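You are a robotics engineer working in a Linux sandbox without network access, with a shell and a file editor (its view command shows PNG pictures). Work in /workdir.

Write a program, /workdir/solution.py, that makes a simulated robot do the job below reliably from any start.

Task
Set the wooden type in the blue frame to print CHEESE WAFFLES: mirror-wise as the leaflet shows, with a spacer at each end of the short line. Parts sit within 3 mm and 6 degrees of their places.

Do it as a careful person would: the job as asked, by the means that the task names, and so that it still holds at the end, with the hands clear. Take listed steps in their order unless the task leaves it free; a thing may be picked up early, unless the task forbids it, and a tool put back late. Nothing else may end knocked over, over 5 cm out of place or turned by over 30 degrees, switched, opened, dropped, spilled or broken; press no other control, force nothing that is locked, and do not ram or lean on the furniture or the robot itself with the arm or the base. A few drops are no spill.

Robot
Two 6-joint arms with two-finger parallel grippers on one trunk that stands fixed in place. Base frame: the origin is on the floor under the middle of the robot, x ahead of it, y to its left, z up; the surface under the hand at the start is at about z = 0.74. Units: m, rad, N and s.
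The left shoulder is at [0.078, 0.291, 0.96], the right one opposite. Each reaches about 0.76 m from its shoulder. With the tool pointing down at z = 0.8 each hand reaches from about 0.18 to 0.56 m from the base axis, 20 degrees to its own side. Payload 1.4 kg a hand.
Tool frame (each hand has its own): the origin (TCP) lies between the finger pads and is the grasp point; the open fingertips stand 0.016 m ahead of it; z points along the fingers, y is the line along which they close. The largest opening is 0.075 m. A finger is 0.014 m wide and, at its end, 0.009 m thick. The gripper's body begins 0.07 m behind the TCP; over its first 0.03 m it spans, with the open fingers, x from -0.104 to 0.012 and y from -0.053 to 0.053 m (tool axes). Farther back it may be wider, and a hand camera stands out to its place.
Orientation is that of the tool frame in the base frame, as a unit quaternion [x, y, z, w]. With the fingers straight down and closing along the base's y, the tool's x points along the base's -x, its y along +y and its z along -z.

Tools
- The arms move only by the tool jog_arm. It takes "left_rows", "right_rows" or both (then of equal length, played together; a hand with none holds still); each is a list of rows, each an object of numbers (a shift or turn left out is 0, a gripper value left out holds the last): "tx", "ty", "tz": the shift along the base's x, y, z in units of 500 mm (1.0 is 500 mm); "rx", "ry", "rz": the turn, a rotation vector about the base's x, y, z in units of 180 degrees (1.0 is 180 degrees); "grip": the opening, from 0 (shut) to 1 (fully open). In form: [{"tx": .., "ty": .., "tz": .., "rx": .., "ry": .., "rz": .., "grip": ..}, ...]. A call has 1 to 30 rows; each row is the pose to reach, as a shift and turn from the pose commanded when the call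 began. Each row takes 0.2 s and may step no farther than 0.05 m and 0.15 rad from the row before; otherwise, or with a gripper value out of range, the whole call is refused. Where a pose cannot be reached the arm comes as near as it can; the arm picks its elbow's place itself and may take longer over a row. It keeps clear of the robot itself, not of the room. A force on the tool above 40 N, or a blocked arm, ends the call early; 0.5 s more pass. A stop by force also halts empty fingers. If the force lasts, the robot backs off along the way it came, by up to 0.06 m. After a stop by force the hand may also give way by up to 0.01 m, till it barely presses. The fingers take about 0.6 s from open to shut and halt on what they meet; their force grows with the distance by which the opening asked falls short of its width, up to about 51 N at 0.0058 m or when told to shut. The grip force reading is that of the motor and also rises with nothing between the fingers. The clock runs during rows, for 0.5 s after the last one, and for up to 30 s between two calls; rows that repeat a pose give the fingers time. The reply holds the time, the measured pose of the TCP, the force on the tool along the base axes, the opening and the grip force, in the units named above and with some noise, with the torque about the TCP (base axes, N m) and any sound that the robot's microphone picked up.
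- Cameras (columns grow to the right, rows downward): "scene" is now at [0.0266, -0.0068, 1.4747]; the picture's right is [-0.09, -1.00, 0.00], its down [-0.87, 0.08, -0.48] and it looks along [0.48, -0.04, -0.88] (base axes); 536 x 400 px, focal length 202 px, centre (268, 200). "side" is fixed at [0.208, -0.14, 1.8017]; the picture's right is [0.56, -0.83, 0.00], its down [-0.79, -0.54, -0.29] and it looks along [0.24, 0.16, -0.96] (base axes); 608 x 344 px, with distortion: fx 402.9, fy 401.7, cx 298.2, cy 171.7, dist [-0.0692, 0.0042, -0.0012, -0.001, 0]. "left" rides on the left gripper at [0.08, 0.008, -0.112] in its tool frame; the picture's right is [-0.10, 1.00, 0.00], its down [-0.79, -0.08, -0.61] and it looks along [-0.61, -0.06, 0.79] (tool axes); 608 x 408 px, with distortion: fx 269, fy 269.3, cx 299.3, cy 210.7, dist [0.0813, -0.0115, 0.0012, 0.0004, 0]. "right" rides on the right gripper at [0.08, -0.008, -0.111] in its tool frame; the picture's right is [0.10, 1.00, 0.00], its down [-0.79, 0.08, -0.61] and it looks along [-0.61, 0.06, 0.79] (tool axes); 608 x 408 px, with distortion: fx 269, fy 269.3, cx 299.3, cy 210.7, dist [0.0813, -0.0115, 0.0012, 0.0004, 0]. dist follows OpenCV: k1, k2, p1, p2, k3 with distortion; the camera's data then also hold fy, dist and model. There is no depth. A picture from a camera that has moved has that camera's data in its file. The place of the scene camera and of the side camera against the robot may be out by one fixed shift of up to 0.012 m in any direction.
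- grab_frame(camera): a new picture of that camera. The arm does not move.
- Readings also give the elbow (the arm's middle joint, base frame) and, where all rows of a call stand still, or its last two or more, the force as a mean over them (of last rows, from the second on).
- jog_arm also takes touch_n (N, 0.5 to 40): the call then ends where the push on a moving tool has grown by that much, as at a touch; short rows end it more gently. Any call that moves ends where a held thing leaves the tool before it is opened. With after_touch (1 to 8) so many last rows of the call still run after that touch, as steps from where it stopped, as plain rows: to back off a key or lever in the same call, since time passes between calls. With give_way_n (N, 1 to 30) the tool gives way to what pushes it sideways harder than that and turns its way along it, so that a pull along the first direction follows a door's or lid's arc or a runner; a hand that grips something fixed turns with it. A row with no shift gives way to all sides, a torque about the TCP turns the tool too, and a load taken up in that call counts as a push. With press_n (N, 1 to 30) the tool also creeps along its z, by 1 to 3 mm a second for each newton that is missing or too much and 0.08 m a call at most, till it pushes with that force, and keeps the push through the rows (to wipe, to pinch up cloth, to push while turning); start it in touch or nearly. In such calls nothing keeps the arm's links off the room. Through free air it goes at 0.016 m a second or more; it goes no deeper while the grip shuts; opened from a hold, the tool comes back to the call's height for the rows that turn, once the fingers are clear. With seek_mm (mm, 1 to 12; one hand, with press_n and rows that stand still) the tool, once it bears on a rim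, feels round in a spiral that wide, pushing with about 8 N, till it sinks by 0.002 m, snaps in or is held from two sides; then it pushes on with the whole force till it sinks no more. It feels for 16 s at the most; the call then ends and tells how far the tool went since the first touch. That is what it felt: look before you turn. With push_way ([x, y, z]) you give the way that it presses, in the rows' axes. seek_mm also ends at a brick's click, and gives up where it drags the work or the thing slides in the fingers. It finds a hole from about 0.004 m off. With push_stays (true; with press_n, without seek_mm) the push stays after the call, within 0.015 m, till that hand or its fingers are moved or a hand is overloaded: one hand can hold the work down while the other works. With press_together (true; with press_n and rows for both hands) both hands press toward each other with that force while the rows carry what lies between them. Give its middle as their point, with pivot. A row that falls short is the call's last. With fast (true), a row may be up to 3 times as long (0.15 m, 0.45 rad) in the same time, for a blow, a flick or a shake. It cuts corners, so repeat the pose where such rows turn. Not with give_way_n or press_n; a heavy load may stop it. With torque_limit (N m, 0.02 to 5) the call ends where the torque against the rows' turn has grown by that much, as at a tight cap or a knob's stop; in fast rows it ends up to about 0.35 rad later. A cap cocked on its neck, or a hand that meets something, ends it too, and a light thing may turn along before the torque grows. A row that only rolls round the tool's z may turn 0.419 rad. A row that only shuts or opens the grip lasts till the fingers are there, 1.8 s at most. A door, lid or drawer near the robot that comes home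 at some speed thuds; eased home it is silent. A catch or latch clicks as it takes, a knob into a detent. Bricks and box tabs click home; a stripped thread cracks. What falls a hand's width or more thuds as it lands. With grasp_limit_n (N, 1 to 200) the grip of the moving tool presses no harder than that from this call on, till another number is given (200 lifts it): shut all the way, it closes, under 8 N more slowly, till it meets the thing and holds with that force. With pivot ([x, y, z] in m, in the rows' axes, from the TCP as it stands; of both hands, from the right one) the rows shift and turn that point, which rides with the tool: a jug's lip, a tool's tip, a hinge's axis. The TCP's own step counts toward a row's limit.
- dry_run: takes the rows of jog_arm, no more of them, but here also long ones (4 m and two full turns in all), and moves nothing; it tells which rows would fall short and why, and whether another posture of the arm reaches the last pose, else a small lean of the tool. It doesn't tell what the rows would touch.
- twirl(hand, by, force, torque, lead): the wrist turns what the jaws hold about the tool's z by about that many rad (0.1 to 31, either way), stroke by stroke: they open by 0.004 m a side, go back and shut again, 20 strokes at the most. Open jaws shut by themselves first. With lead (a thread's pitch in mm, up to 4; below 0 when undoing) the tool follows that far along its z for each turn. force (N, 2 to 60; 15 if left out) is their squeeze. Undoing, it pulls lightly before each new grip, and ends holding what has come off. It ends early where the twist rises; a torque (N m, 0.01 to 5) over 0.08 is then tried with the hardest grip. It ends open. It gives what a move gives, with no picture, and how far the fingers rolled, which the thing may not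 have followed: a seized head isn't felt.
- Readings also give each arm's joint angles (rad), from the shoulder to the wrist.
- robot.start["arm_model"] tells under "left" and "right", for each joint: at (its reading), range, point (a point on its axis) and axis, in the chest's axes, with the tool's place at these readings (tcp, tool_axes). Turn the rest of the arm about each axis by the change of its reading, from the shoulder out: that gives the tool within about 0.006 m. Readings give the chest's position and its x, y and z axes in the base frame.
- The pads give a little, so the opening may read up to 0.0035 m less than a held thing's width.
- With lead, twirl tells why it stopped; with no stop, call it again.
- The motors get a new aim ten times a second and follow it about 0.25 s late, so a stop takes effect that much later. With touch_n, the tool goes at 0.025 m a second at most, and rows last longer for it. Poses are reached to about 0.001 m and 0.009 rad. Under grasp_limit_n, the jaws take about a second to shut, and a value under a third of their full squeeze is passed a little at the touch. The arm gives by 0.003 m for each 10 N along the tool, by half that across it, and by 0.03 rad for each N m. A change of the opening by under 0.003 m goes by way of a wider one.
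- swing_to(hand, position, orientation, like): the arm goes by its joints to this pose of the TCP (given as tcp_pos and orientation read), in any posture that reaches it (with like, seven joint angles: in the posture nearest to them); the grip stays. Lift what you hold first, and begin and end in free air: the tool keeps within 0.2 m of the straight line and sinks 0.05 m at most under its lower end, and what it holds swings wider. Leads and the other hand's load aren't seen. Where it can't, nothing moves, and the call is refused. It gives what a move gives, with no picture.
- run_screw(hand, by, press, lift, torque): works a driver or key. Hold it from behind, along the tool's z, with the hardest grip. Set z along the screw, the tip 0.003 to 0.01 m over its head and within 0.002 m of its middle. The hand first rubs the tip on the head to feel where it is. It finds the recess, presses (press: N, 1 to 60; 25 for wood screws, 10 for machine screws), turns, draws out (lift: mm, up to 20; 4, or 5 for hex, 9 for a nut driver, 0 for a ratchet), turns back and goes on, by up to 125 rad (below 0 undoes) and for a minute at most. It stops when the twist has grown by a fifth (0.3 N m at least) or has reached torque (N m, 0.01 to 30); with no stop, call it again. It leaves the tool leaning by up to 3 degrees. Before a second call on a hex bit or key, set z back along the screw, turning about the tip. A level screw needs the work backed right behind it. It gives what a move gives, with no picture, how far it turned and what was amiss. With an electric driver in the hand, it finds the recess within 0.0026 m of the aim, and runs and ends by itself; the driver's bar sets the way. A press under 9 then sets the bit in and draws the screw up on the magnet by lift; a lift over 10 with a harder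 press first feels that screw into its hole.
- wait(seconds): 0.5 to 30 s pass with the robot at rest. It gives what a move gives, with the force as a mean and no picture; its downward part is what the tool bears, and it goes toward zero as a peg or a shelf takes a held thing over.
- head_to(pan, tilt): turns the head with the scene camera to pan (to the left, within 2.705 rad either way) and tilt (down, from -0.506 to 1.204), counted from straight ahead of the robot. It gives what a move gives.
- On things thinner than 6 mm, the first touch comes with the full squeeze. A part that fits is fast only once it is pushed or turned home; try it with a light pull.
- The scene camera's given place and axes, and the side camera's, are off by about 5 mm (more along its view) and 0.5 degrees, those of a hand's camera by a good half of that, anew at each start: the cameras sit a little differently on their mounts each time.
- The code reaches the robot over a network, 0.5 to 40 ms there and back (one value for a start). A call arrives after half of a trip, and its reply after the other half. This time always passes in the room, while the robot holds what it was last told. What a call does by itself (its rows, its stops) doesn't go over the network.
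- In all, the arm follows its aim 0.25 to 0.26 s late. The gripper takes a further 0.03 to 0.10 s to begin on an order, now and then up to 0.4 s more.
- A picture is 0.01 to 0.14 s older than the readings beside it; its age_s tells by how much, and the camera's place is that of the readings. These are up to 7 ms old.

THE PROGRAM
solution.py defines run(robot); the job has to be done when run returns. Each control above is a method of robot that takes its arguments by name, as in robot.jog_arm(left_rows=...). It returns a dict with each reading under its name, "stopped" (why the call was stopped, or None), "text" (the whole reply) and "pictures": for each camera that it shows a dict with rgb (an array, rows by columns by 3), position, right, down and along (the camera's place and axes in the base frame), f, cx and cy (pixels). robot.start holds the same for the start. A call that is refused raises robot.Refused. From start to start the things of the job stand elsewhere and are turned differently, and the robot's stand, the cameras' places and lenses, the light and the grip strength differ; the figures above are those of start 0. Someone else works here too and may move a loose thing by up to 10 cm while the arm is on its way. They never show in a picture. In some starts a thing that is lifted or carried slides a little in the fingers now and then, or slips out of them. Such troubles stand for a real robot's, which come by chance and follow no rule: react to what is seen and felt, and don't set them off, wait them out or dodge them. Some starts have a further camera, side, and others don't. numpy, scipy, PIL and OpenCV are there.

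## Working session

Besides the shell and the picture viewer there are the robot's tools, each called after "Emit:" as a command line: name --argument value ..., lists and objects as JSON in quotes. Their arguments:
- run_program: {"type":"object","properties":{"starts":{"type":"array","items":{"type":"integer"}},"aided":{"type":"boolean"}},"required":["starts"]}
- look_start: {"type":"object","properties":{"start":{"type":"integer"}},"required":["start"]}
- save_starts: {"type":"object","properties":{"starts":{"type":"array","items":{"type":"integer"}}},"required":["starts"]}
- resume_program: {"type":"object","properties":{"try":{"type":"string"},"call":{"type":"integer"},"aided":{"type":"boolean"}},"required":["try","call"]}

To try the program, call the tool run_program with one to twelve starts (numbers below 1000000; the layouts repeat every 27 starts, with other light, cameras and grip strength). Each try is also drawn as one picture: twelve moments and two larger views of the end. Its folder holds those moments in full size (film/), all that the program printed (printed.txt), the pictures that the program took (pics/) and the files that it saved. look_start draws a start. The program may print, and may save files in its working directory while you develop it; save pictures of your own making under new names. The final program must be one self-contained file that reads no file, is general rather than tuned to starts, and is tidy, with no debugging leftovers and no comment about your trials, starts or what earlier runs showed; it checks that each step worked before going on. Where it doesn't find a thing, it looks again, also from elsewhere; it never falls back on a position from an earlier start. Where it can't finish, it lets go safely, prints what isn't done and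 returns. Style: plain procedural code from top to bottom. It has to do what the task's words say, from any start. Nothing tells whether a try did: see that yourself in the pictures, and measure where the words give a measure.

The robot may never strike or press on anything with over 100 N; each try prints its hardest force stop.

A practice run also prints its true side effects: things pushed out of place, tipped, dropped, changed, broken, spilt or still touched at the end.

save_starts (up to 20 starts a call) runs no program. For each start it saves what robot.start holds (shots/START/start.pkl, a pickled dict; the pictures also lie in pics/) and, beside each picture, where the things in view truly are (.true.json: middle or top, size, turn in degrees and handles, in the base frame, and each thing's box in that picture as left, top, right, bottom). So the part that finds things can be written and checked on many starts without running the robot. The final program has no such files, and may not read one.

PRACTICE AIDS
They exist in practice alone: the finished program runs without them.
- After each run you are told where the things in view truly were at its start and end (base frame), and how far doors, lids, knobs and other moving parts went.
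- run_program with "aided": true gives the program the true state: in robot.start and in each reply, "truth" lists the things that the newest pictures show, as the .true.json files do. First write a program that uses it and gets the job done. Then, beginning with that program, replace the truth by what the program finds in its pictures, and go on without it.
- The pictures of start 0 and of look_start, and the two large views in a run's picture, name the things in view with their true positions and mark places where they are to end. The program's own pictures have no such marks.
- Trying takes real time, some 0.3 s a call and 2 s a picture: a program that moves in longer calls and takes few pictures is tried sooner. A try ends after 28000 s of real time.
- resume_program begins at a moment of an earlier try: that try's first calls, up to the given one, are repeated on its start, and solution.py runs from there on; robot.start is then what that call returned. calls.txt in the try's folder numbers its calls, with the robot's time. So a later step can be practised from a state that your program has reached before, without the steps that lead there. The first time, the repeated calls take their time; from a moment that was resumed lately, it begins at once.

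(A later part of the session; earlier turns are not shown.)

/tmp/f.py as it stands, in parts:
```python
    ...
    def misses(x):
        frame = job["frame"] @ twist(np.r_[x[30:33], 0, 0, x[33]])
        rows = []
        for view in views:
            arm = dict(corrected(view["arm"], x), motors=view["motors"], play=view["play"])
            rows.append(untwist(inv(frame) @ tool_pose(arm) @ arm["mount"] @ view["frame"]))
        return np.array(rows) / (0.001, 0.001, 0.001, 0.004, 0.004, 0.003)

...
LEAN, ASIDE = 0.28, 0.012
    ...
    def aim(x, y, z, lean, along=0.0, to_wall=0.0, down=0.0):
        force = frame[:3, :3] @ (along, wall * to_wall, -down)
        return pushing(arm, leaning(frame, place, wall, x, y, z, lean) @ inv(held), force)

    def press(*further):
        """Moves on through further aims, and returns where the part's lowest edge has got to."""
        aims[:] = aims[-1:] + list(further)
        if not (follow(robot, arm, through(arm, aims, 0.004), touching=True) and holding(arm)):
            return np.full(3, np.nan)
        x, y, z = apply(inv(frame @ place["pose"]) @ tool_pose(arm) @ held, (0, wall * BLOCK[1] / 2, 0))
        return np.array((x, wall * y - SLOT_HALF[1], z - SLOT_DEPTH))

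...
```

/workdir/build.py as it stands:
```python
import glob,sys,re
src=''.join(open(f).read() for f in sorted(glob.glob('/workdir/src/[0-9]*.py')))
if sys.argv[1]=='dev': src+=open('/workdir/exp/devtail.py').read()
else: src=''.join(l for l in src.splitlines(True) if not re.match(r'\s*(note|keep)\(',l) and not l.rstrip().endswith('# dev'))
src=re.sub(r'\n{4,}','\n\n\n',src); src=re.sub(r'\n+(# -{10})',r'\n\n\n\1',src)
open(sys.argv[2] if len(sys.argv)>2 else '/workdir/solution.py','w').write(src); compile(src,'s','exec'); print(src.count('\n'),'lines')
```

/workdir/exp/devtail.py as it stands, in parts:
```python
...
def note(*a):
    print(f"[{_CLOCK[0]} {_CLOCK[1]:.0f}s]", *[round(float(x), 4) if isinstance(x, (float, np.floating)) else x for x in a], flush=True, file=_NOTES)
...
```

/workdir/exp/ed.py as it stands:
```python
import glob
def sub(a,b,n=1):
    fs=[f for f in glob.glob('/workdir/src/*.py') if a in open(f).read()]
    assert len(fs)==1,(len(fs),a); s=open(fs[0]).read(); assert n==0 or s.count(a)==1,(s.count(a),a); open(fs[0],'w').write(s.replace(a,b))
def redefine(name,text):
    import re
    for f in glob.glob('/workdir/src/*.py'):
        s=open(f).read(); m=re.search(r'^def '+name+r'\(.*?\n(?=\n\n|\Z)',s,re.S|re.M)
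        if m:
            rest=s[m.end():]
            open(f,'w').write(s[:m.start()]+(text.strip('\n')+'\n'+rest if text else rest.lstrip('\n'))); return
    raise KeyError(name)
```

```bash
cd /workdir; cat src/75_plan.py src/80_handle.py
```

```text
# ---------------------------------------------------------------- planning

GRIP_HEIGHT, CARRY, SPARE_GAP, SQUEEZE = 0.013, RIM + 0.035, 0.013, 40
LEAN, ASIDE = 0.28, 0.012
# Points (x, z in the tool frame) along a finger's lower outline, which widens in steps toward its root.
UNDERSIDE = ((0.007, TIP), (0, TIP), (-0.007, TIP), (-0.02, 0.004), (-0.033, 0.004), (-0.05, -0.014))
PAD = np.concatenate([np.linspace(FINGER[i], FINGER[j], 40) * (1, 0, 1) for i, j in ((2, 1), (3, 5))])


def make_places():
    """Each part's place in the frame, in the order of setting, packed against the right end of its slot."""
    places = []
    for text, y in LINES:
        edge = SLOT_HALF[0]
        for index, kind in enumerate(text):
            width = SHAPES[kind]["size"][0]
            places.append(dict(kind=kind, pose=shift(edge - width / 2, y, -SLOT_DEPTH), line=text, index=index,
                               last=index == len(text) - 1, filled=False,
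                               name=f"{'spacer' if kind == '_' else kind} (place {index + 1} of {text.strip('_')})"))
            edge -= width
    return places


def make_grip(kind, quarter, pitch, yaw=0.0, roll=0.0, short=0.0, beside=False):
    """A way to hold a part: the tool's pose in the part's axes, the width held, and how awkward it is.
    With a neighbour beside its place, the fingers are drawn away from the part's right face; at the
    end of the arm's reach they stop short of its middle."""
    size, axis, flat = SHAPES[kind]["size"], 1 - quarter % 2, pitch < -0.6
    facing = turn(2, quarter * np.pi / 2 + yaw)
    tool = facing @ pointing_down(0, pitch, roll)
    closing = np.abs(tool[:3, 1])
    skew, opening = np.arctan2(closing[1 - axis], closing[axis]), closing @ (*size[:2], 0.012) + SPARE_GAP
    lowest, highest = 0.005 + closing[2] * (opening / 2 + 0.003), size[2] - 0.007 - closing[2] * size[axis] / 2
    height = np.median([lowest, highest, GRIP_HEIGHT - max(0.004 * flat, 0.001 * (kind == "_"))])
    pad = apply(tool, PAD)
    lift = height - pad[:, 2].min()
    pad = pad[pad[:, 2] + lift < BLOCK[2] + 0.001]
    middle = (pad.min(0) + pad.max(0)) / 2 + short * facing[:3, 0]
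    shy = max(pad[:, 0].max() - middle[0] + 0.0018 - size[0] / 2, 0) * beside
    tool = shift(-middle[0] - shy, -middle[1], lift) @ tool
    hover = shift(0, 0, 0.05 if flat else 0.055 + 0.03 * max(-pitch - 0.3, 0)) @ tool @ shift(0, 0, -0.015 * flat)
    narrow_face = size[1 - axis] < 0.015
    cost = (abs(pitch) * (0.7 if pitch < 0 else 1) + 2 * skew + 4 * skew**2 + (3.5 + 4 * narrow_face) * abs(roll)
            + 60 * shy + 300 * max(lowest - highest, 0) + short * (100 + 600 * skew) + 0.1 * (quarter % 2))
    return dict(tool=tool, hover=hover, width=size[axis], axis=axis, flat=flat, opening=opening, cost=cost)


@functools.lru_cache(None)
def fetching_grips(kind):
    """The grips with which a part can be taken from an awkward place to a better one."""
    yaws = np.arange(-4, 5) * 0.175
    stances = list(itertools.product(range(4), (0.3, 0, -0.2, -0.4, -0.55, -0.68, -0.78, -0.86, -0.93), yaws,
                                     (0, -0.16, 0.16, -0.32, 0.32)))
    stances += itertools.product(range(4), (-0.86, -0.93), yaws, (0,), (0.005, 0.01, 0.015))
    return [make_grip(kind, *stance) for stance in stances]


def squared(held, axis):
    """A part's pose in the tool's axes once the pads have turned it square to them and centred it."""
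    across = held[:3, axis] * np.sign(held[1, axis])
    spin = np.cross(across, (0, 1, 0)) / np.sinc(np.arccos(min(across[1], 1)) / np.pi)
    centre = apply(held, (0, 0, GRIP_HEIGHT + 0.004))
    return shift(*centre * (1, 0, 1)) @ twist(np.r_[0, 0, 0, spin]) @ shift(*-centre) @ held


def strain(job, arm, poses):
    """What it costs to bring the tool to poses: infinite out of reach, and rising near the joints' limits,
    with a stretched elbow, near obstacles, and where an attempt has failed."""
    q, cost = inverse(arm["side"], poses), np.full(poses.shape[:-2], np.inf)
    room = joint_room(arm, q)
    reached = room > 0.03
    if reached.any():
        gap = clearance(job, arm, poses[reached])
        cost[reached] = (3 * np.maximum(0.25 - room[reached], 0)
                         + np.interp(q[reached][:, 2], (0.5, 0.75, 1), (3, 0.5, 0))
                         + np.interp(gap, (-0.012, 0, 0.012), (4, 0.7, 0), left=np.inf))
    for side, pose in job["failed"]:
        near = np.linalg.norm(poses[..., :3, 3] - pose[:3, 3], axis=-1) < 0.025
        alike = (poses[..., :3, :3] * pose[:3, :3]).sum((-1, -2)) > 1 + 2 * np.cos(0.25)
        cost += near * (0.15 + (0.2 + 0.5 * alike) * (side == arm["side"]))
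    return cost


def undersides(poses, opening):
    """Points on the undersides of both fingers, for each pose of the tool."""
    outline = [(x, side * (opening / 2 + y), z) for side in (-1, 1) for y in (0, 0.009) for x, z in UNDERSIDE]
    return np.array(outline) @ np.swapaxes(poses[..., :3, :3], -1, -2) + poses[..., None, :3, 3]


def crowding(job, poses, opening, own):
    """What it costs to lower the open fingers near other parts, the frame, the leaflet or a tray's wall."""
    points = undersides(poses, opening)
    boxes = [(job["frame"], FRAME_HALF, RIM), (job["leaflet"] @ shift(0.08, 0, 0), (0.07, LEAFLET_HALF), RIM + 0.2)]
    boxes += [(part["pose"], np.array(SHAPES[part["kind"]]["size"][:2]) / 2, part["pose"][2, 3] + BLOCK[2])
              for part in job["parts"] if part is not own]
    gaps = [np.maximum(outside(pose, half, points), points[..., 2] - top) for pose, half, top in boxes]
    gaps += [np.maximum(np.abs(outside(*tray, points) + 0.002) - 0.007, points[..., 2] - TRAY_WALL)
             for tray in job["trays"]]
    return 250 * np.maximum(0.004 - np.min(gaps, (0, -1)), 0)


def grip_cost(job, arm, grip, poses, own):
    """What it costs to pick up or put down a part that stands at these poses."""
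    tools = poses @ grip["tool"]
    cost = np.maximum(strain(job, arm, tools), strain(job, arm, held_off(poses @ grip["hover"])))
    if np.isfinite(cost).any():
        cost[np.isfinite(cost)] += crowding(job, tools[np.isfinite(cost)], grip["opening"], own)
    return cost


def leaning(frame, place, wall, x, y, z, lean):
    """A part's pose over its place, leaning toward one wall of the slot. Its lowest edge lies x from
    its place along the slot, y beyond that wall and z above the rim."""
    return (frame @ place["pose"] @ shift(x, wall * (SLOT_HALF[1] + y), SLOT_DEPTH + z)
            @ turn(0, -wall * lean) @ shift(0, -wall * BLOCK[1] / 2, 0))


def entry_cost(job, arm, place, tool):
    """What it costs to set a part that is held in this way, and the wall toward which it had better lean."""
    costs = [(strain(job, arm, np.array([leaning(job["frame"], place, wall, 0, 0, z, lean) @ tool for z, lean in
                                         ((0.035, LEAN), (-0.004, LEAN), (-0.007, 0), (0.01, 0))])).max(), wall)
             for wall in (1, -1)]
    return min(costs)


def setting_grips(job, place):
    """The arms and grips with which a part can be set in a place, each with its cost. Fingers whose wide
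    side dips over the neighbour may graze it, and tips that barely overlap the part may miss it."""
    ways, half_width = [], SHAPES[place["kind"]]["size"][0] / 2
    for arm, quarter, pitch in itertools.product(job["arms"], (0, 2), (-0.42, -0.28, -0.14, 0, 0.15, 0.3)):
        grip = make_grip(place["kind"], quarter, pitch, beside=place["index"] > 0)
        (tip, _, _), (x, _, z) = apply(grip["tool"], np.insert(UNDERSIDE, 1, 0, axis=1)[[1, 4]])
        grazing = place["index"] > 0 and x > 0 and z < BLOCK[2] + 0.002
        risk = grazing + 130 * max(abs(tip) - half_width - 0.001, 0)
        ways.append((grip["cost"] + 1.5 * (entry_cost(job, arm, place, grip["tool"])[0] + risk), arm, grip))
    return [way for way in ways if np.isfinite(way[0])]


def ways_round(kind):
    return (0, np.pi) if kind in EITHER_WAY else (0,)


def free_spots(job, own):
    """Level places on the table or in a tray, well away from rims and from everything that stands there."""
    spots = job["frame"][:3, 3] + plane(np.arange(-0.07, 0.15, 0.015), np.arange(-0.36, 0.36, 0.015), 0).reshape(-1, 3)
    margins = [outside(job["frame"], FRAME_HALF, spots) - 0.005, -apply(inv(job["leaflet"]), spots)[:, 0] - 0.02]
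    margins += [np.abs(outside(*tray, spots)) - 0.008 for tray in job["trays"]]
    margins += [np.linalg.norm(spots[:, :2] - part["pose"][:2, 3], axis=1) - 0.024
                for part in job["parts"] if part is not own]
    margin = np.min(margins, 0)
    spots = [(*spot[:2], floor_under(job, spot)) for spot in spots[margin > 0.022]]
    return spots, 40 * np.maximum(0.036 - margin[margin > 0.022], 0)


def stopovers(job, place, own):
    """Poses on free spots, each with the cost of taking a part from there to its place."""
    spots, tightness = free_spots(job, own)
    yaws = np.radians(np.arange(0, 360, 15))
    poses = np.array([level(*spot, yaw) for spot in spots for yaw in yaws]).reshape(-1, 4, 4)
    onward = np.full(len(poses), np.inf)
    for (cost, arm, grip), yaw in itertools.product(sorted(setting_grips(job, place), key=lambda way: way[0])[:5],
                                                    ways_round(place["kind"])):
        onward = np.minimum(onward, cost + grip_cost(job, arm, grip, poses @ turn(2, yaw), own))
    return poses, onward + np.repeat(tightness, len(yaws))


def carrying(held, gap):
    """The grip in which a part is being held."""
    return dict(tool=inv(held), hover=shift(0, 0, 0.05) @ inv(held), opening=gap + SPARE_GAP)


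def best_stopover(job, arm, grip, own, origin, poses, onward):
    """The best pose in which to put down a part that is held in this way, and its cost. Where none can be
    reached, it is the pose from which the part came."""
    poses, onward = np.r_[[origin], poses], np.r_[30, np.minimum(onward, 20)]
    cost = grip_cost(job, arm, grip, poses, own) + onward + np.linalg.norm((poses - origin)[:, :3, 3], axis=1)
    return cost.min(), poses[cost.argmin()]


def fetching_plans(job, place, part):
    """Ways to take a part to a stopover, from which a new grip gets it to its place."""
    grips, plans = fetching_grips(place["kind"]), []
    poses, onward = stopovers(job, place, part)
    tools = part["pose"] @ np.array([grip["tool"] for grip in grips])
    for arm in job["arms"]:
        least = strain(job, arm, tools) + [grip["cost"] for grip in grips]
        costs = {i: grips[i]["cost"] + grip_cost(job, arm, grips[i], part["pose"][None], part)[0]
                 for i in np.argsort(least)[:60] if np.isfinite(least[i])}
        for i in sorted(costs, key=costs.get)[:4]:
            carried = carrying(squared(inv(grips[i]["tool"]), grips[i]["axis"]), grips[i]["width"])
            rest = best_stopover(job, arm, carried, part, part["pose"], poses, onward)[0]
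            plans.append(dict(cost=0.8 + costs[i] + rest,
                              arm=arm, grip=grips[i], part=part, pose=part["pose"], direct=False))
    return plans


def choose(job, place):
    """The cheapest way to get a fitting part to a place: at once, or by a stopover and a new grip."""
    def total(plan):
        return plan["cost"] + plan["part"]["doubt"]

    parts, plans = [part for part in job["parts"] if part["kind"] == place["kind"]], []
    for (cost, arm, grip), part, yaw in itertools.product(setting_grips(job, place), parts, ways_round(place["kind"])):
        pose = part["pose"] @ turn(2, yaw)
        plans.append(dict(cost=cost + grip_cost(job, arm, grip, pose[None], part)[0],
                          arm=arm, grip=grip, part=part, pose=pose, direct=True))
    for part in sorted(parts, key=lambda part: part["doubt"]):
        if min(map(total, plans), default=np.inf) > 1 + part["doubt"]:
            plans += fetching_plans(job, place, part)
    return min([plan for plan in plans if np.isfinite(plan["cost"])], key=total, default=None)


# ---------------------------------------------------------------- picking up and putting down

def through(arm, poses, pace):
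    """Link angles along straight lines from the first of these poses through the others."""
    return [q for a, b in zip(poses, poses[1:]) for q in straight(arm, a, b, pace)]


def settle(robot, arm, pose, tolerance, tries):
    """Moves on till the joints' readings put the tool at a pose."""
    for _ in range(tries):
        miss = step(pose, tool_pose(arm))
        note("   settle", (miss * 1e3).round(1))
        if np.abs(miss[:3]).max() < tolerance:
            break
        if not go_straight(robot, arm, pose):
            return False
    return True


def rise(robot, arm, height):
    return go_straight(robot, arm, shift(0, 0, height) @ tool_pose(arm))


def holding(arm):
    return arm["gap"] > 0.006 and arm["squeeze"] > 12


def forget(job, part):
    job["parts"] = [other for other in job["parts"] if other is not part]


def find_again(robot, job, pose):
    search(robot, job, pose[:2, 3], (0.12, 0.12), 2)


def widest_opening(job, grip, pose, own):
    """As much more opening than a grip needs as the things around the part leave room for."""
    for more in (0.010, 0.005):
        opening = min(grip["opening"] + more, FULL_GAP)
        if crowding(job, (pose @ grip["tool"])[None], opening, own)[0] == 0:
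            return opening
    return grip["opening"]


def lookout(job, arm, grip, pose):
    """Where to look at a part from: just over it. A hand that lies flat is rolled so that its camera comes up."""
    hover = pose @ grip["hover"]
    if not grip["flat"]:
        return held_off(hover)
    poses = held_off(hover @ shift(-OFFSET, 0, 0) @ turn(2, (0, -0.8, 0.8, -1.25, 1.25)) @ shift(OFFSET, 0, 0))
    costs = strain(job, arm, poses) + crowding(dict(job, parts=[]), poses, FULL_GAP, None) + (3, 1, 1, 0, 0)
    return poses[costs.argmin()]


def stays_put(robot, job, arm, pose):
    """Looks at a spacer again from one side: a gleam that only looks like one does not keep its place."""
    right = (tool_pose(arm) @ arm["mount"])[:3, 0] * (0.03, 0.03, 0)
    asides = np.array([shift(*way * right + (0, 0, 0.005)) @ tool_pose(arm) for way in (1, -1)])
    costs = strain(job, arm, asides)
    if costs.min() == np.inf or not go_straight(robot, arm, asides[costs.argmin()]):
        return costs.min() == np.inf
    again = pinpoint(look(robot, job, arm), "_", pose)
    return again is not None and apart(again, pose) < 0.005


def close_look(robot, job, plan):
    """Hovers over the planned part and measures its pose; None if it stands otherwise than planned."""
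    arm, grip, part, pose = plan["arm"], plan["grip"], plan["part"], plan["pose"]
    if not go(robot, job, arm, lookout(job, arm, grip, pose), widest_opening(job, grip, pose, part)):
        job["failed"].append((arm["side"], pose @ grip["tool"]))
        return None
    pic = look(robot, job, arm)
    forget(job, part)
    others = notice(job, pic, pose[:2, 3])
< truncated lines 289-406 >
... break
    return True


def let_go(robot, arm, gap):
    """Opens the fingers on a part that is down. Where the relaxed arm lifts it again, it is held down instead."""
    down = tool_pose(arm)
    if not (relax(robot, arm) and (too_high(arm, down) < 0.003 or press_down(robot, arm, down))):
        return False
    note("  let go", (step(down, tool_pose(arm)) * 1e3).round(1))
    set_gap(robot, arm, gap)
    return True


def put_down(robot, job, arm, place, held, origin):
    """Stands the held part on a free spot, turned so that it can be taken to its place from there."""
    grip = carrying(held, arm["gap"])
    for last in (False, False, False, False, True):
        pose = best_stopover(job, arm, grip, None, origin, *stopovers(job, place, None))[1]
        tool = pose @ grip["tool"]
        there = go(robot, job, arm, shift(0, 0, CARRY - pose[2, 3]) @ tool)
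        if not holding(arm):
            return False
        notice(job, hide(look(robot, job, arm), place["kind"], tool_pose(arm) @ held), pose[:2, 3])
        free = all(apart(part["pose"], pose) > 0.04 or part["doubt"] > 1 for part in job["parts"])
        if (there and free or last) and press_down(robot, arm, tool):
            note("  put", (step(tool, tool_pose(arm)) * 1e3).round(1), pose[:3, 3])
            stands = levelled(tool_pose(arm) @ held, pose[2, 3])
            if let_go(robot, arm, widest_opening(job, grip, pose, None)):
                job["parts"].append(dict(kind=place["kind"], pose=stands, score=1, doubt=0))
                rise(robot, arm, 0.05)
                return True
        job["failed"].append((arm["side"], tool))
    go_straight(robot, arm, tool, touching=True, pace=0.01)
    set_gap(robot, arm, grip["opening"])
    rise(robot, arm, 0.05)
    return False


# ---------------------------------------------------------------- setting

def locate_frame(job, pic, guess, spread=0.004):
    """The frame's pose in a picture, with the type that is already set masked out."""
    for place in job["places"]:
        if place["filled"]:
            pic = hide(pic, place["kind"], guess @ place["pose"])
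    fit = fit_frame(pic, guess, np.multiply(spread, (1, 1, 0.5, 2.5, 2.5, 5)), (16, 10, 6, 4, 3), 45)
    return fit and pic["pose"] @ fit["pose"]


def view_frame(robot, job, arm):
    """Looks at the whole frame from above; returns the picture and the frame's pose in it, or None."""
    aims = job["frame"][:3, 3] + plane((-0.08, -0.04, 0), arm["side"] * np.array((0, 0.04, 0.08)), 0).reshape(-1, 3)
    poses, seen = vantages(robot, job, arm, aims, apply(job["frame"], OUTER_EDGES[::8, :3]), 0.035)
    eyes = apply(inv(job["frame"]), (poses @ arm["mount"])[:, :3, 3])
    merit = seen.mean(1) - np.linalg.norm((eyes - (0, 0, 0.2)) * (0.7, 1.5, 1), axis=1)
    for pose in poses[np.argsort(-merit - 0.05 * job["dice"].random(len(poses)))[:3]]:
        if go(robot, job, arm, pose, None if holding(arm) else FULL_GAP):
            pic = look(robot, job, arm)
            frame = locate_frame(job, pic, job["frame"])
            if frame is None:
                frame = locate_frame(job, pic, match_frame(pic, job["frame"], 0.12, 0.8)[1], 0.008)
            if frame is not None:
                job["frame"] = levelled(frame, RIM)
                return pic, frame
    return None


def letter_match(pic, pose, kind):
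    """How well a block's letter shows near the place that its pose gives, and how far off it is."""
    span = np.arange(-27, 28) / 1000
    view = sample(pic["rgb"][..., 0].copy(), project(pic, apply(pose, plane(span, span, SHAPES[kind]["height"]))))
    pairs = (view, INK_FILTERS[list(GLYPHS).index(kind), 0]), (view, FACE[0]), (view**2, FACE[0])
    ink, mean, square = (cv2.matchTemplate(image, np.float32(weights.reshape(37, 37)), cv2.TM_CCORR)
                         for image, weights in pairs)
    scores = ink / np.sqrt(np.maximum(square - mean**2, 0) + 60)
    scores = cv2.resize(scores, None, fx=5, fy=5, interpolation=cv2.INTER_LANCZOS4)
    row, column = np.unravel_index(scores.argmax(), scores.shape)
    return scores.max(), (column - 47) * 0.0002, (row - 47) * 0.0002


def standing_off(pic, frame, place):
    """How far across its slot the top of a place's part stands from the middle; None if a picture does
    not show the right part at that place."""
    kind, pose = place["kind"], frame @ place["pose"]
    if kind == "_":
        fit = fit_part(pic, kind, pose, (0.002, 0.003, 0.0007, 0.1, 0.005, 0.02), (2, 1.2, 0.6, 0, 0, 0))
        x, y, _ = apply(inv(pose) @ fit["pose"], (0, 0, SPACER[2])) if fit else (1, 1, 1)
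        score = metal_share(pic, apply(pose, SPACER_FACE + (x, 0, 0))[None])[0] - 0.1
    else:
        score, x, y = letter_match(pic, pose, kind)
    note("  in place", kind, round(score, 2), round(x * 1e3, 1), round(y * 1e3, 1))
    return y if score > 0.75 and -0.0085 < x < 0.0035 and abs(y) < 0.003 else None


def enter(robot, arm, place, frame, held, wall, inset):
    """Dips one edge of the held part into the slot, slides it to the wall, rights the part, lowers it and
    packs it up to its neighbour, pressing lightly on what guides it. If it does not go in, it is lifted clear."""
    aims = [tool_pose(arm)]

    def aim(x, y, z, lean, along=0.0, to_wall=0.0, down=0.0):
        force = frame[:3, :3] @ (along, wall * to_wall, -down)
        return pushing(arm, leaning(frame, place, wall, x, y, z, lean) @ inv(held), force)

    def press(*further):
        """Moves on through further aims, and returns where the part's lowest edge has got to."""
        aims[:] = aims[-1:] + list(further)
        if not (follow(robot, arm, through(arm, aims, 0.004), touching=True) and holding(arm)):
            return np.full(3, np.nan)
        x, y, z = apply(inv(frame @ place["pose"]) @ tool_pose(arm) @ held, (0, wall * BLOCK[1] / 2, 0))
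        note("   edge", round(x * 1e3, 1), round((wall * y - SLOT_HALF[1]) * 1e3, 1), round((z - SLOT_DEPTH) * 1e3, 1))
        return np.array((x, wall * y - SLOT_HALF[1], z - SLOT_DEPTH))

    x, guide = (0.001, 0.7) if place["last"] else (-0.005, 0)
    edge = press(aim(-ASIDE, -inset, 0.004, LEAN), aim(x, -inset, 0.004, LEAN), aim(x, -inset, 0.004, LEAN, 2 * guide))
    if edge[2] < 0.02:
        edge = press(aim(x, -inset, -0.009, LEAN, guide), aim(x, -inset, -0.009, LEAN, guide, 0, 1.5))
    dipped = edge[2]
    if dipped < 0.002:
        edge = press(aim(x, 0, dipped - 0.001, LEAN, guide, 1.8, 1.3))
        if edge[1] < 0.004:
            edge = press(aim(x, 0.001, dipped - 0.002, 0, guide, 1.6, 1.3))
        if edge[1] < 0.005:
            edge = press(aim(x, 0, -0.012, 0, guide, 0.3, 2.5))
        _, y, floor = edge
        if y < 0.005 and floor < min(dipped + 0.0015, -0.003):
            edge = press(aim(x, y, floor, 0, guide, 0, 0.8), aim(0.001, y, floor, 0, 2, 0, 0.8))
            if edge[2] < 0.01:
                edge = press(aim(edge[0], y, floor, 0, 0.5, 0, 2))
            if edge[2] < floor + 0.002:
                return True
    if edge[2] < 0.03:
        aims[:], x, y = [tool_pose(arm)], edge[0] - 0.002, min(edge[1], 0)
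        press(aim(x, y, edge[2] + 0.004, 0), aim(x, y, 0.02, 0))
    return False


def insert(robot, job, arm, place, held):
    """Takes the held part to its place, sets it in, lets go of it and draws back; False if it is not in."""
    for inset in (0.004, 0.0055, 0.003):
        cost, wall = entry_cost(job, arm, place, inv(held))
        over, near, down = (leaning(job["frame"], place, wall, x, -inset, z, LEAN) @ inv(held)
                            for x, z in ((-ASIDE, CARRY - RIM), (-ASIDE, 0.02), (0, -0.004)))
        job["failed"].append((arm["side"], down))
        if not (np.isfinite(cost) and holding(arm) and go(robot, job, arm, over) and go_straight(robot, arm, near)):
            continue
        pic, part = look(robot, job, arm), tool_pose(arm) @ held
        fit = fit_part(pic, place["kind"], part, (0.002, 0.0005, 0.002, 0.02, 0.06, 0.04))  # dev
        note("  held", fit and round(fit["explained"], 2), fit and (untwist(inv(part) @ fit["pose"]) * 1e3).round(1))
        frame = locate_frame(job, hide(pic, place["kind"], part), job["frame"])
        note("  frame", None if frame is None else (untwist(inv(job["frame"]) @ frame) * 1e3).round(1))
        keep("fit", pic=pic, kind=place["kind"], guess=part, fit=fit, arm=arm, job=job, frame=job["frame"] if frame is None else frame, stage="held", place=place)
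        if frame is None:
            before = job["frame"]
            if not (rise(robot, arm, 0.03) and view_frame(robot, job, arm) and apart(before, job["frame"]) < 0.005
                    and go(robot, job, arm, over) and go_straight(robot, arm, near)):
                continue
            frame = before
        job["frame"] = levelled(frame, RIM)
        entered = enter(robot, arm, place, frame, held, wall, inset)
        keep("in", entered=entered, wall=wall, kind=place["kind"], place=place)
        if entered and let_go(robot, arm, BLOCK[1] + SPARE_GAP):
            tool = tool_pose(arm)
            follow(robot, arm, through(arm, [tool, shift(0, 0, 0.028) @ tool, over], 0.012))
            return True
        note("  NOT IN")
    return False


def seated(robot, job, arm, place):
    """Whether the part just set shows in its place from close by."""
    pic = look(robot, job, arm)
    frame = locate_frame(job, hide(pic, place["kind"], job["frame"] @ place["pose"]), job["frame"])
    keep("fit", pic=pic, kind=place["kind"], guess=job["frame"] @ place["pose"], fit=None, arm=arm, job=job, frame=job["frame"] if frame is None else frame, stage="seated", place=place)
    return frame is not None and standing_off(pic, frame, place) is not None


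def tamp(robot, job, arm, place, off):
    """Presses with the shut fingers on the raised side of a part that is wedged at a slant in its slot."""
    to_end = 0.003 * np.sign(place["pose"][0, 3]) * (place["kind"] == "_")
    top = job["frame"] @ place["pose"] @ shift(to_end, -0.004 * np.sign(off), SHAPES[place["kind"]]["height"])
    stances = list(itertools.product(np.arange(8) * np.pi / 4, (0, -0.15, -0.3, -0.45, 0.15, 0.3)))
    tools = np.array([top @ pointing_down(*stance) @ shift(0, 0, -TIP) for stance in stances])
    costs = np.maximum(strain(job, arm, tools), strain(job, arm, shift(0, 0, 0.035) @ tools)) + np.abs(stances)[:, 1]
    tool = tools[costs.argmin()]
    high, over = shift(0, 0, 0.035) @ tool, shift(0, 0, 0.01) @ tool
    if (costs.min() < np.inf and go(robot, job, arm, high, 0) and go_straight(robot, arm, over)
            and settle(robot, arm, over, 0.002, 3)):
        aims = [over, shift(0, 0, -0.003) @ tool, pushing(arm, tool, (0, 0, -4.5))]
        follow(robot, arm, through(arm, aims, 0.004), touching=True)
        note("  tamped", place["kind"], (step(tool, tool_pose(arm)) * 1e3).round(1))
        relax(robot, arm)
        go_straight(robot, arm, high)


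def proof(robot, job):
    """Looks the set type over, presses down what stands at a slant, and returns the places that are not right."""
    arm = next(arm for arm in job["arms"] if arm["side"] * job["frame"][1, 3] >= 0)
    places = [place for place in job["places"] if place["filled"]]
    faulty, seen = np.ones(len(places), bool), False
    for last in (False, False, False, True):
        view = view_frame(robot, job, arm) if faulty.any() else None
        if view is None:
            continue
        offs = np.array([standing_off(*view, place) for place in places], float)
        offs -= np.median(offs[np.isfinite(offs)]) if np.isfinite(offs).sum() > 4 else 0
        note("PROOF", (offs * 1e3).round(1))
        faulty, seen = faulty & ~(np.abs(offs) < (0.0015 if last else 0.001)), True
        for index in np.flatnonzero(faulty & np.isfinite(offs) & (not last)):
            tamp(robot, job, arm, places[index], offs[index])
    return [places[index] for index in np.flatnonzero(faulty & seen)]


def take_out(robot, job, place):
    """Grips whatever stands askew at a place, and stands it on the table again."""
    place["filled"] = False
    _, arm, grip = min(setting_grips(job, place), key=lambda way: way[0])
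    pose, opening = job["frame"] @ place["pose"] @ shift(-0.003, 0, 0.001), grip["opening"] + 0.011
    note("TAKE OUT", place["name"])
    shut = go(robot, job, arm, pose @ grip["hover"], opening) and close_on(robot, arm, grip, pose, opening, 0.008)
    held = inv(tool_pose(arm)) @ pose
    rise(robot, arm, 0.045)
    if not (shut and holding(arm) and put_down(robot, job, arm, place, held, pose)):
        find_again(robot, job, tool_pose(arm))


def clear(robot, job, faulty):
    """Empties each line from its end back to the last part that sits right."""
    for place in job["places"][::-1]:
        if place["filled"] and any(other["line"] == place["line"] and other["index"] <= place["index"]
                                   for other in faulty):
            take_out(robot, job, place)
            faulty = proof(robot, job)


def fill(robot, job, place):
    """Fetches a fitting part and sets it in a place, trying other ways where one fails. True if it shows there."""
    for _ in range(7):
        plan = choose(job, place)
        if plan is None:
            survey(robot, job, 0.1)
            plan = choose(job, place)
        if plan is None:
            break
        arm = plan["arm"]
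        note("PLAN", place["kind"], arm["name"], plan["direct"], plan["cost"], np.degrees(np.arcsin(plan["grip"]["tool"][2, :2])).round(), plan["grip"]["cost"], plan["pose"][:2, 3])
        held = pick(robot, job, plan)
        if held is None:
            job["failed"].append((arm["side"], plan["pose"] @ plan["grip"]["tool"]))
        elif plan["direct"] and insert(robot, job, arm, place, held):
            place["filled"] = True
            return seated(robot, job, arm, place)
        elif not (holding(arm) and put_down(robot, job, arm, place, held, plan["part"]["pose"])):
            note("DROPPED")
            find_again(robot, job, tool_pose(arm))
        if held is not None and plan["direct"]:
            break
    return False


def set_lines(robot, job):
    """Fills the places in their order. After any trouble, and at the end, the type is looked over and what
    does not sit right is set anew; a line that keeps giving trouble waits for the other one. Returns the
    places that are not right."""
    faulty, troubles = [], {text: 0 for text, _ in LINES}
    for _ in range(14):
        clear(robot, job, faulty)
        for place in sorted(job["places"], key=lambda place: troubles[place["line"]] // 3):
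            if not place["filled"]:
                if not fill(robot, job, place):
                    note("TROUBLE")
                    troubles[place["line"]] += 1
                    break
                job["failed"] = []
        faulty = proof(robot, job)
        unset = [place for place in job["places"] if not place["filled"]]
        if not faulty + unset:
            break
    return faulty + unset
```

```bash
cd /workdir; sed -n 66,200p src/80_handle.py
```

```text
def close_look(robot, job, plan):
    """Hovers over the planned part and measures its pose; None if it stands otherwise than planned."""
    arm, grip, part, pose = plan["arm"], plan["grip"], plan["part"], plan["pose"]
    if not go(robot, job, arm, lookout(job, arm, grip, pose), widest_opening(job, grip, pose, part)):
        job["failed"].append((arm["side"], pose @ grip["tool"]))
        return None
    pic = look(robot, job, arm)
    forget(job, part)
    others = notice(job, pic, pose[:2, 3])
    seen = pinpoint(pic, part["kind"], pose)
    keep("fit", pic=pic, kind=part["kind"], guess=pose, fit=None if seen is None else dict(pose=seen), arm=arm, job=job, stage="hover")
    if seen is None or part["kind"] == "_" and not stays_put(robot, job, arm, levelled(seen, pose[2, 3])):
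        note("not seen", part["kind"], pose[:3, 3])
        if not any(other["kind"] == part["kind"] and apart(other["pose"], pose) < 0.11 and other["doubt"] < 1
                   for other in others):
            find_again(robot, job, pose)
        return None
    job["parts"] = [other for other in job["parts"] if apart(other["pose"], seen) > 0.016]
    part.update(pose=levelled(seen, pose[2, 3]), score=1.3)
    job["parts"].append(part)
    if apart(seen, pose) > 0.015 or seen[:3, 0] @ pose[:3, 0] < np.cos(0.25):
        return None
    return seen if np.isfinite(grip_cost(job, arm, grip, part["pose"][None], part)[0]) else None


def too_high(arm, pose):
    return tool_pose(arm)[2, 3] - pose[2, 3]


def reach_round(robot, arm, tool, opening):
    """Lines the open fingers up just over a part and lowers them; False if something stops them early."""
    over = shift(0, 0, 0.018 + abs(tool[2, 1]) * opening / 2) @ tool
    if not (go_straight(robot, arm, over, opening, pace=0.012) and settle(robot, arm, over, 0.003, 3)):
        return False
    lead = arm["lead"].copy()
    down = (go_straight(robot, arm, tool, pace=0.008) and too_high(arm, tool) < 0.009
            and settle(robot, arm, tool, 0.002, 5))
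    if too_high(arm, tool) > 0.002:
        # The fingers rest on something, which tells nothing about the joints' friction.
        arm["lead"] = lead
    return down


def feel_floor(robot, job, arm, grip, pose, part):
    """A spacer is too plain for its height to be seen well. Where they have room, the open fingers feel for
    the floor beside it, and its pose is moved along the line of sight to stand on that floor."""
    lows = np.array([shift(0, 0, -0.0055 * k) @ pose @ grip["tool"] for k in range(6)])
    opening = widest_opening(job, grip, shift(0, 0, -0.011) @ pose, part)
    note("  feel", crowding(job, lows[2:3], opening, part)[0], strain(job, arm, lows[3:4])[0])
    if (grip["flat"] or crowding(job, lows[2:3], opening, part)[0] > 0.5 or strain(job, arm, lows[3:4])[0] == np.inf
            or not reach_round(robot, arm, lows[0], opening)):
        return pose
    for above, low in zip(lows, lows[1:]):
        if not follow(robot, arm, through(arm, [above, low], 0.006), touching=True) or too_high(arm, low) > 0.006:
            break
        note("   low", (step(low, tool_pose(arm)) * 1e3).round(1))
    error = undersides(tool_pose(arm), opening)[:, 2].min() - pose[2, 3]
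    note("  FLOOR", round(error * 1e3, 1), (step(low, tool_pose(arm)) * 1e3).round(1))
    rise(robot, arm, 0.015)
    sight = apply(pose, (0, 0, SPACER[2])) - (lookout(job, arm, grip, pose) @ arm["mount"])[:3, 3]
    return shift(*sight * error / sight[2]) @ pose if abs(error) < 0.008 else pose


def close_on(robot, arm, grip, pose, opening, leeway):
    """Shuts the fingers on a part. Where they end too high on it, they come down again less wide, and
    then a little to either side, with the arm no longer relaxed."""
    tool, narrow = pose @ grip["tool"], grip["opening"] - 0.006
    for again, (aside, gap) in enumerate(((0, opening), (0, narrow), (0.0025, narrow), (-0.0025, narrow))):
        if reach_round(robot, arm, tool @ shift(0, aside, 0), gap) and too_high(arm, tool) < leeway:
            shut = ((again or relax(robot, arm)) and jog(robot, arm, STILL, 0, grasp_limit_n=SQUEEZE)
                    and jog(robot, arm, STILL * 2))
            if shut and too_high(arm, tool) < leeway:
                return True
            note("  REOPEN", shut)
            set_gap(robot, arm, max(grip["opening"], arm["gap"] + 0.006))
            if not shut:
                regain(robot, arm)
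        note("  blocked", (step(tool, tool_pose(arm)) * 1e3).round(1))
        if too_high(arm, tool) > 0.03 or not rise(robot, arm, 0.01):
            break
    return False


def pick(robot, job, plan):
    """Takes up the planned part and returns its pose in the tool's axes, or None."""
    arm, grip, part = plan["arm"], plan["grip"], plan["part"]
    # Rows are relative; an absolute move keeps their small errors from adding up.
    swing(robot, arm, arm["motors"])
    pose = close_look(robot, job, plan)
    if pose is None or grip["flat"] and not go_straight(robot, arm, held_off(pose @ grip["hover"])):
        return None
    if part["kind"] == "_":
        pose = feel_floor(robot, job, arm, grip, pose, part)
    opening = widest_opening(job, grip, pose, part)
    # A spacer is low, and slips from a shallow grip; but beside a tray's wall the fingers get no deeper.
    free_spacer = part["kind"] == "_" and crowding(job, (pose @ grip["tool"])[None], opening, part)[0] < 1
    shut = close_on(robot, arm, grip, pose, opening, 0.004 if free_spacer else 0.0075)
    note("  gripped", arm["gap"] * 1e3, (step(pose @ grip["tool"], tool_pose(arm)) * 1e3).round(1))
    square = -0.0026 < arm["gap"] - grip["width"] < 0
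    aslant = 0 <= arm["gap"] - grip["width"] < grip["opening"] - grip["width"] - SPARE_GAP + 0.002
    if not (shut and holding(arm) and (square or aslant and not plan["direct"])):
        note("BADGRIP")
        if shut and not holding(arm):
            # The fingers may have passed over its top, so it is looked for lower down next time.
            part.update(pose=shift(0, 0, -0.005) @ part["pose"], doubt=part["doubt"] + 0.3)
        if shut:
            set_gap(robot, arm, max(arm["gap"] + SPARE_GAP, grip["opening"]))
        if go_straight(robot, arm, held_off(pose @ grip["hover"])):
            regain(robot, arm)
        return None
    held = inv(tool_pose(arm)) @ pose
    forget(job, part)
    lifted = shift(0, 0, CARRY - pose[2, 3]) @ tool_pose(arm) @ shift(0, 0, -0.015 * grip["flat"])
    go_straight(robot, arm, held_off(lifted))
    return squared(held, grip["axis"]) if square else held


def press_down(robot, arm, tool):
    """Lowers a held part on to what it is to stand on, pressing harder while the tool stays above its pose."""
    aim = tool_pose(arm)
    for force in (2, 4, 6):
        start, aim = aim, pushing(arm, tool, (0, 0, -force))
        if not follow(robot, arm, through(arm, [start, aim], 0.008), touching=True):
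            return False
        note("   pressed", force, (step(tool, tool_pose(arm)) * 1e3).round(1))
        if too_high(arm, tool) < 0.002:
            break
    return True


def let_go(robot, arm, gap):
    """Opens the fingers on a part that is down. Where the relaxed arm lifts it again, it is held down instead."""
    down = tool_pose(arm)
```

```bash
cd /workdir; sed -n 95,196p src/50_frame.py; cat src/90_run.py; cat exp/z53.py
```

```text
    camera = pointing_down(yaw, pitch, roll) @ arm["mount"]
    ray = camera[:3, :3] @ (0, -0.36, 1)
    camera[:3, 3] = point + ray * height / ray[2]
    return camera @ inv(arm["mount"])


def bearing(arm, point):
    return np.arctan2(point[1] - 0.3 * arm["side"], point[0] - 0.06)


def vantages(robot, job, arm, aims, points, margin):
    """Free tool poses over the aims, and for each of them which of the points its camera sees well."""
    yaws = (-1.75, -1.3, -0.6, 0, 0.6, 1.3, 1.75)
    stances = list(itertools.product((0.3, 0.24), yaws, (0.3, 0.05, -0.2), (-0.35, 0, 0.35)))
    poses = np.array([viewpoint(arm, aim, height, bearing(arm, aim) + yaw, pitch, roll)
                      for aim in aims for height, yaw, pitch, roll in stances])
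    poses = poses[allowed(job, arm, poses, margin, 0.08) & (poses[:, 2, 3] > RIM + 0.04 + margin)]
    if not len(poses):
        return poses, np.zeros((0, len(points)), bool)
    pic = hand_picture(arm, robot.start["pictures"][arm["name"]], FULL_GAP)
    free = cv2.erode(pic["free"], np.ones((25, 25), np.uint8), borderValue=0)
    cameras = poses @ arm["mount"]
    rays = points - cameras[:, None, :3, 3]
    length = np.linalg.norm(rays, axis=-1)
    in_view = sample(free, pixels(pic, rays @ cameras[:, :3, :3])) > 0.99
    return poses, in_view & (length < 0.4) & (-rays[..., 2] > 0.68 * length)


def frame_views(robot, job, arm):
    """Pictures of the frame from postures that differ from one another in every joint."""
    aims = job["frame"][:3, 3] + plane((-0.12, -0.06, 0), arm["side"] * np.array((0, 0.06, 0.12)), 0).reshape(-1, 3)
    poses, seen = vantages(robot, job, arm, aims, apply(job["frame"], SLOT_EDGES[::8, :3]), 0.035)
    share = seen.mean(1)
    postures = inverse(arm["side"], poses[share >= min(0.9, share.max(initial=0) - 0.15)])
    chosen, views, pics = list(postures[:1]), [], []
    while len(chosen) < min(8, len(postures)):
        unlike = np.linalg.norm((postures[:, None] - chosen) * (2, 2, 1.5, 1.5, 1.5, 0.7), axis=2).min(1)
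        chosen.append(postures[unlike.argmax()])
    for posture in sorted(chosen, key=lambda q: q[5]):
        if go(robot, job, arm, forward(arm["side"], posture), FULL_GAP):
            pics.append(look(robot, job, arm))
            guess = match_frame(pics[-1], job["frame"], 0.12, 0.3)[1]
            fit = fit_frame(pics[-1], guess, [0.03] * 3 + [0.1] * 3, (14, 9, 6, 4, 3, 3))
            if fit:
                views.append(dict(arm=arm, motors=arm["motors"], play=arm["play"], frame=fit["pose"]))
    return views, pics


def fit_fingers(arm, pics):
    """Corrects the camera's place on the hand from where the open fingers show."""
    finger = edge_points(FINGER[1:7], 0.0025, 0.002) + (0, FULL_GAP / 2, 0, 0, 0, 0)
    edges = np.r_[finger, finger * (1, -1, 1, -1, 1, -1)]
    dark = -np.mean([np.minimum(pic["rgb"].mean(2), 110) for pic in pics], 0)
    whole = dict(pics[0], free=np.ones_like(dark))
    fit = fit_edges(whole, dark, inv(arm["mount"]), edges, [0.004] * 3 + [0.001] * 3, (12, 12, 8, 5, 3, 3))
    if fit and fit["share"] > 0.6:
        arm["mount"] = inv(fit["pose"])


def fit_arms(job, views):
    """Finds each arm's joint offsets and sag, and the frame's pose, from the views of the frame."""
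    def corrected(arm, x):
        x = x[:15] if arm["side"] > 0 else x[15:30]
        tips = shift(0, 0, TIP)
        return dict(arm, offset=x[:6], sag=SAG + x[6:12],
                    mount=tips @ twist(np.r_[0, 0, 0, x[12:]]) @ inv(tips) @ arm["mount"])

    def misses(x):
        frame = job["frame"] @ twist(np.r_[x[30:33], 0, 0, x[33]])
        rows = []
        for view in views:
            arm = dict(corrected(view["arm"], x), motors=view["motors"], play=view["play"])
            rows.append(untwist(inv(frame) @ tool_pose(arm) @ arm["mount"] @ view["frame"]))
        return np.array(rows) / (0.001, 0.001, 0.001, 0.004, 0.004, 0.003)

    spread = np.r_[np.tile([0.04] * 6 + [0.008] * 6 + [0.005] * 3, 2), 0.008, 0.007, 0.001, 0.007]
    x = least_squares(lambda x: np.r_[misses(x).ravel(), x / spread], np.zeros(34), x_scale=spread,
                      loss="soft_l1", f_scale=2).x
    note("worst", np.abs(misses(x)).max(1).round(1))
    job["frame"] = job["frame"] @ twist(np.r_[x[30:32], 0, 0, 0, x[33]])
    for arm in job["arms"]:
        arm.update(corrected(arm, x))


def calibrate(robot, job):
    """Measures both arms against the frame, and moves the map of the room to agree with them."""
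    views = []
    for arm in job["arms"]:
        own, pics = frame_views(robot, job, arm)
        if len(own) < 4:
            return False
        fit_fingers(arm, pics)
        views += own
    first = job["frame"]
    fit_arms(job, views)
    if apart(job["frame"], first) < 0.045:
        error, sideways = job["frame"] @ inv(first), job["frame"][1, 3] - first[1, 3]
        job.update(leaflet=error @ job["leaflet"], wall=job["wall"] + sideways, left=job["left"] + sideways,
                   trays=[(error @ pose, half) for pose, half in job["trays"]])
    note("calibrated", len(views), job["frame"][:3, 3], [(a["offset"] * 1e3).round(1) for a in job["arms"]])
    return True



# ---------------------------------------------------------------- the job

def run(robot):
    """Finds the frame, measures the arms against it, maps the loose parts, sets both lines and parks."""
    arms = [make_arm(robot, "left", 1), make_arm(robot, "right", -1)]
    job = dict(arms=arms, parts=[], places=make_places(), failed=[], dice=np.random.default_rng(0))
    for arm, other in zip(arms, arms[::-1]):
        swing(robot, arm, PARKED)
        arm.update(parked=True, other=other)
    if not any(see_room(robot, job, pan) for pan in (0, 0.3, -0.3)):
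        print("Nothing is set: the frame and the leaflet were not found.")
        return
    if not any(calibrate(robot, job) for _ in range(2)):
        print("Nothing is set: the hands' cameras could not make out the frame.")
        return
    survey(robot, job)
    faulty = set_lines(robot, job)
    for arm in arms:
        park(robot, job, arm)
    if faulty:
        print("Not set, or not seen to sit right:", ", ".join(place["name"] for place in faulty))
    else:
        print("Both lines are set.")
from dv import *
import copy
def prep(run):
    fn=f'/tmp/cal_{run}.pkl'
    if os.path.exists(fn): return pickle.load(open(fn,'rb'))
    D=load(run); end=int([l for l in open(f'../runs/{run}/notes.txt') if 'calibrated' in l][0].split()[0][1:])
    L=[k for k in D['looks'] if k['call']<=end]; views=[]; frame0=L[0]['job']['frame']
    arms={}
    for name in ('left','right'):
        pics=[]; own=[k for k in L if k['arm']['name']==name]; arm=copy.deepcopy(own[0]['arm']); arm.pop('other'); arms[name]=arm
        for k in own:
            pic=getpic(D,k); pics.append(pic); guess=match_frame(pic,frame0,0.12,0.3)[1]
            fit=fit_frame(pic,guess,[0.03]*3+[0.1]*3,(14,9,6,4,3,3))
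            if fit: views.append(dict(name=name,motors=k['arm']['motors'],play=k['arm']['play'],frame=fit['pose'],share=fit['share'],count=fit['count']))
        fit_fingers(arm,pics)
    val=[dict(name=k['arm']['name'],motors=k['arm']['motors'],play=k['arm']['play'],frame=inv(k['pic']['pose'])@k['frame']) for k in fits(D) if k['stage'] in('held','seated') and not np.allclose(k['frame'],k['job']['frame'])]
    pickle.dump((arms,views,val,frame0),open(fn,'wb')); return arms,views,val,frame0
def solve(arms,views,val,frame0,mode):
    def corrected(arm,x):
        x=x[:15] if arm['side']>0 else x[15:30]; tips=shift(0,0,TIP)
        return dict(arm,offset=x[:6],sag=SAG+x[6:12],mount=tips@twist(np.r_[0,0,0,x[12:]])@inv(tips)@arm['mount'])
    def misses(x,views):
        frame=frame0@twist(np.r_[x[30:33],0,0,x[33]]); rows=[]
        for v in views:
            arm=dict(corrected(arms[v['name']],x),motors=v['motors'],play=v['play']); rows.append(untwist(inv(frame)@tool_pose(arm)@arm['mount']@v['frame']))
        return np.array(rows)/(0.001,0.001,0.001,0.004,0.004,0.003)
    spread=np.r_[np.tile([0.04]*6+[0.008]*6+[0.005]*3,2),0.008,0.007,0.001,0.007]
    def fit(x,V,loss='soft_l1',fs=2): return least_squares(lambda x:np.r_[misses(x,V).ravel(),x/spread],x,x_scale=spread,loss=loss,f_scale=fs).x
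    x0=fit(np.zeros(34),views); w=np.abs(misses(x0,views)).max(1); out={}
    out['A']=x0
    out['drop5']=fit(x0,[v for v,e in zip(views,w) if e<5])
    V=list(views); x=x0
    while True:
        e=np.abs(misses(x,V)).max(1)
        if e.max()<5: break
        V.pop(e.argmax()); x=fit(x,V)
    out['one5']=x
    res={}
    for m,x in out.items():
        r=misses(x,val)*(1,1,1,4,4,3); res[m]=np.r_[np.sqrt((r[:,:2]**2).sum(1).mean()),np.sqrt((r[:,2]**2).mean()),np.sqrt((r[:,3:5]**2).sum(1).mean())]
    return w,res,len(views)-len(V)
for run in sys.argv[1:]:
    try: P=prep(run)
    except Exception as e: print(run,'skip',repr(e)[:60]); continue
    w,res,n=solve(*P,0); i=w.argmax(); print(run,'worst %.1f'%w.max(),'share %.2f count %d'%(P[1][i]['share'],P[1][i]['count']),n,{m:r for m,r in res.items()},flush=True)
```

```bash
cd /workdir; cat > /tmp/e1.py <<'EOF'
from ed import *
sub("LEAN, ASIDE = 0.28, 0.012", "LEAN, ASIDE = 0.28, 0.015")
sub("""    edge = press(aim(-ASIDE, -inset, 0.004, LEAN), aim(x, -inset, 0.004, LEAN), aim(x, -inset, 0.004, LEAN, 2 * guide))
""", """    edge = press(aim(-ASIDE, -inset, 0.02, LEAN), aim(-ASIDE, -inset, 0.004, LEAN), aim(x, -inset, 0.004, LEAN),
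                 aim(x, -inset, 0.004, LEAN, 2 * guide))
""")
sub("""    \"\"\"Finds each arm's joint offsets and sag, and the frame's pose, from the views of the frame.\"\"\"
""", """    \"\"\"Finds each arm's joint offsets and sag, and the frame's pose, from the views of the frame. Views that
    disagree grossly with the first fit are left out of the second.\"\"\"
""")
sub("""    x = least_squares(lambda x: np.r_[misses(x).ravel(), x / spread], np.zeros(34), x_scale=spread,
                      loss="soft_l1", f_scale=2).x
    note("worst", np.abs(misses(x)).max(1).round(1))
""", """    x, sound = np.zeros(34), np.ones(len(views), bool)
    for _ in range(2):
        x = least_squares(lambda x: np.r_[misses(x)[sound].ravel(), x / spread], x, x_scale=spread,
                          loss="soft_l1", f_scale=2).x
        sound = np.abs(misses(x)).max(1) < 9
        note("worst", np.abs(misses(x)).max(1).round(1))
""")
EOF
PYTHONPATH=exp python3 /tmp/e1.py && python3 build.py final /tmp/f.py && python3 exp/lint.py /tmp/f.py; python3 build.py dev; cp -r src src_038; grep -n "ASIDE" src/*.py
```

```text
1736 lines
unused top []
unused keys []
long []
no doc ['turn', 'blend', 'look']
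1807 lines
src/75_plan.py:6:LEAN, ASIDE = 0.28, 0.015
src/80_handle.py:308:    edge = press(aim(-ASIDE, -inset, 0.02, LEAN), aim(-ASIDE, -inset, 0.004, LEAN), aim(x, -inset, 0.004, LEAN),
src/80_handle.py:337:                            for x, z in ((-ASIDE, CARRY - RIM), (-ASIDE, 0.02), (0, -0.004)))
```

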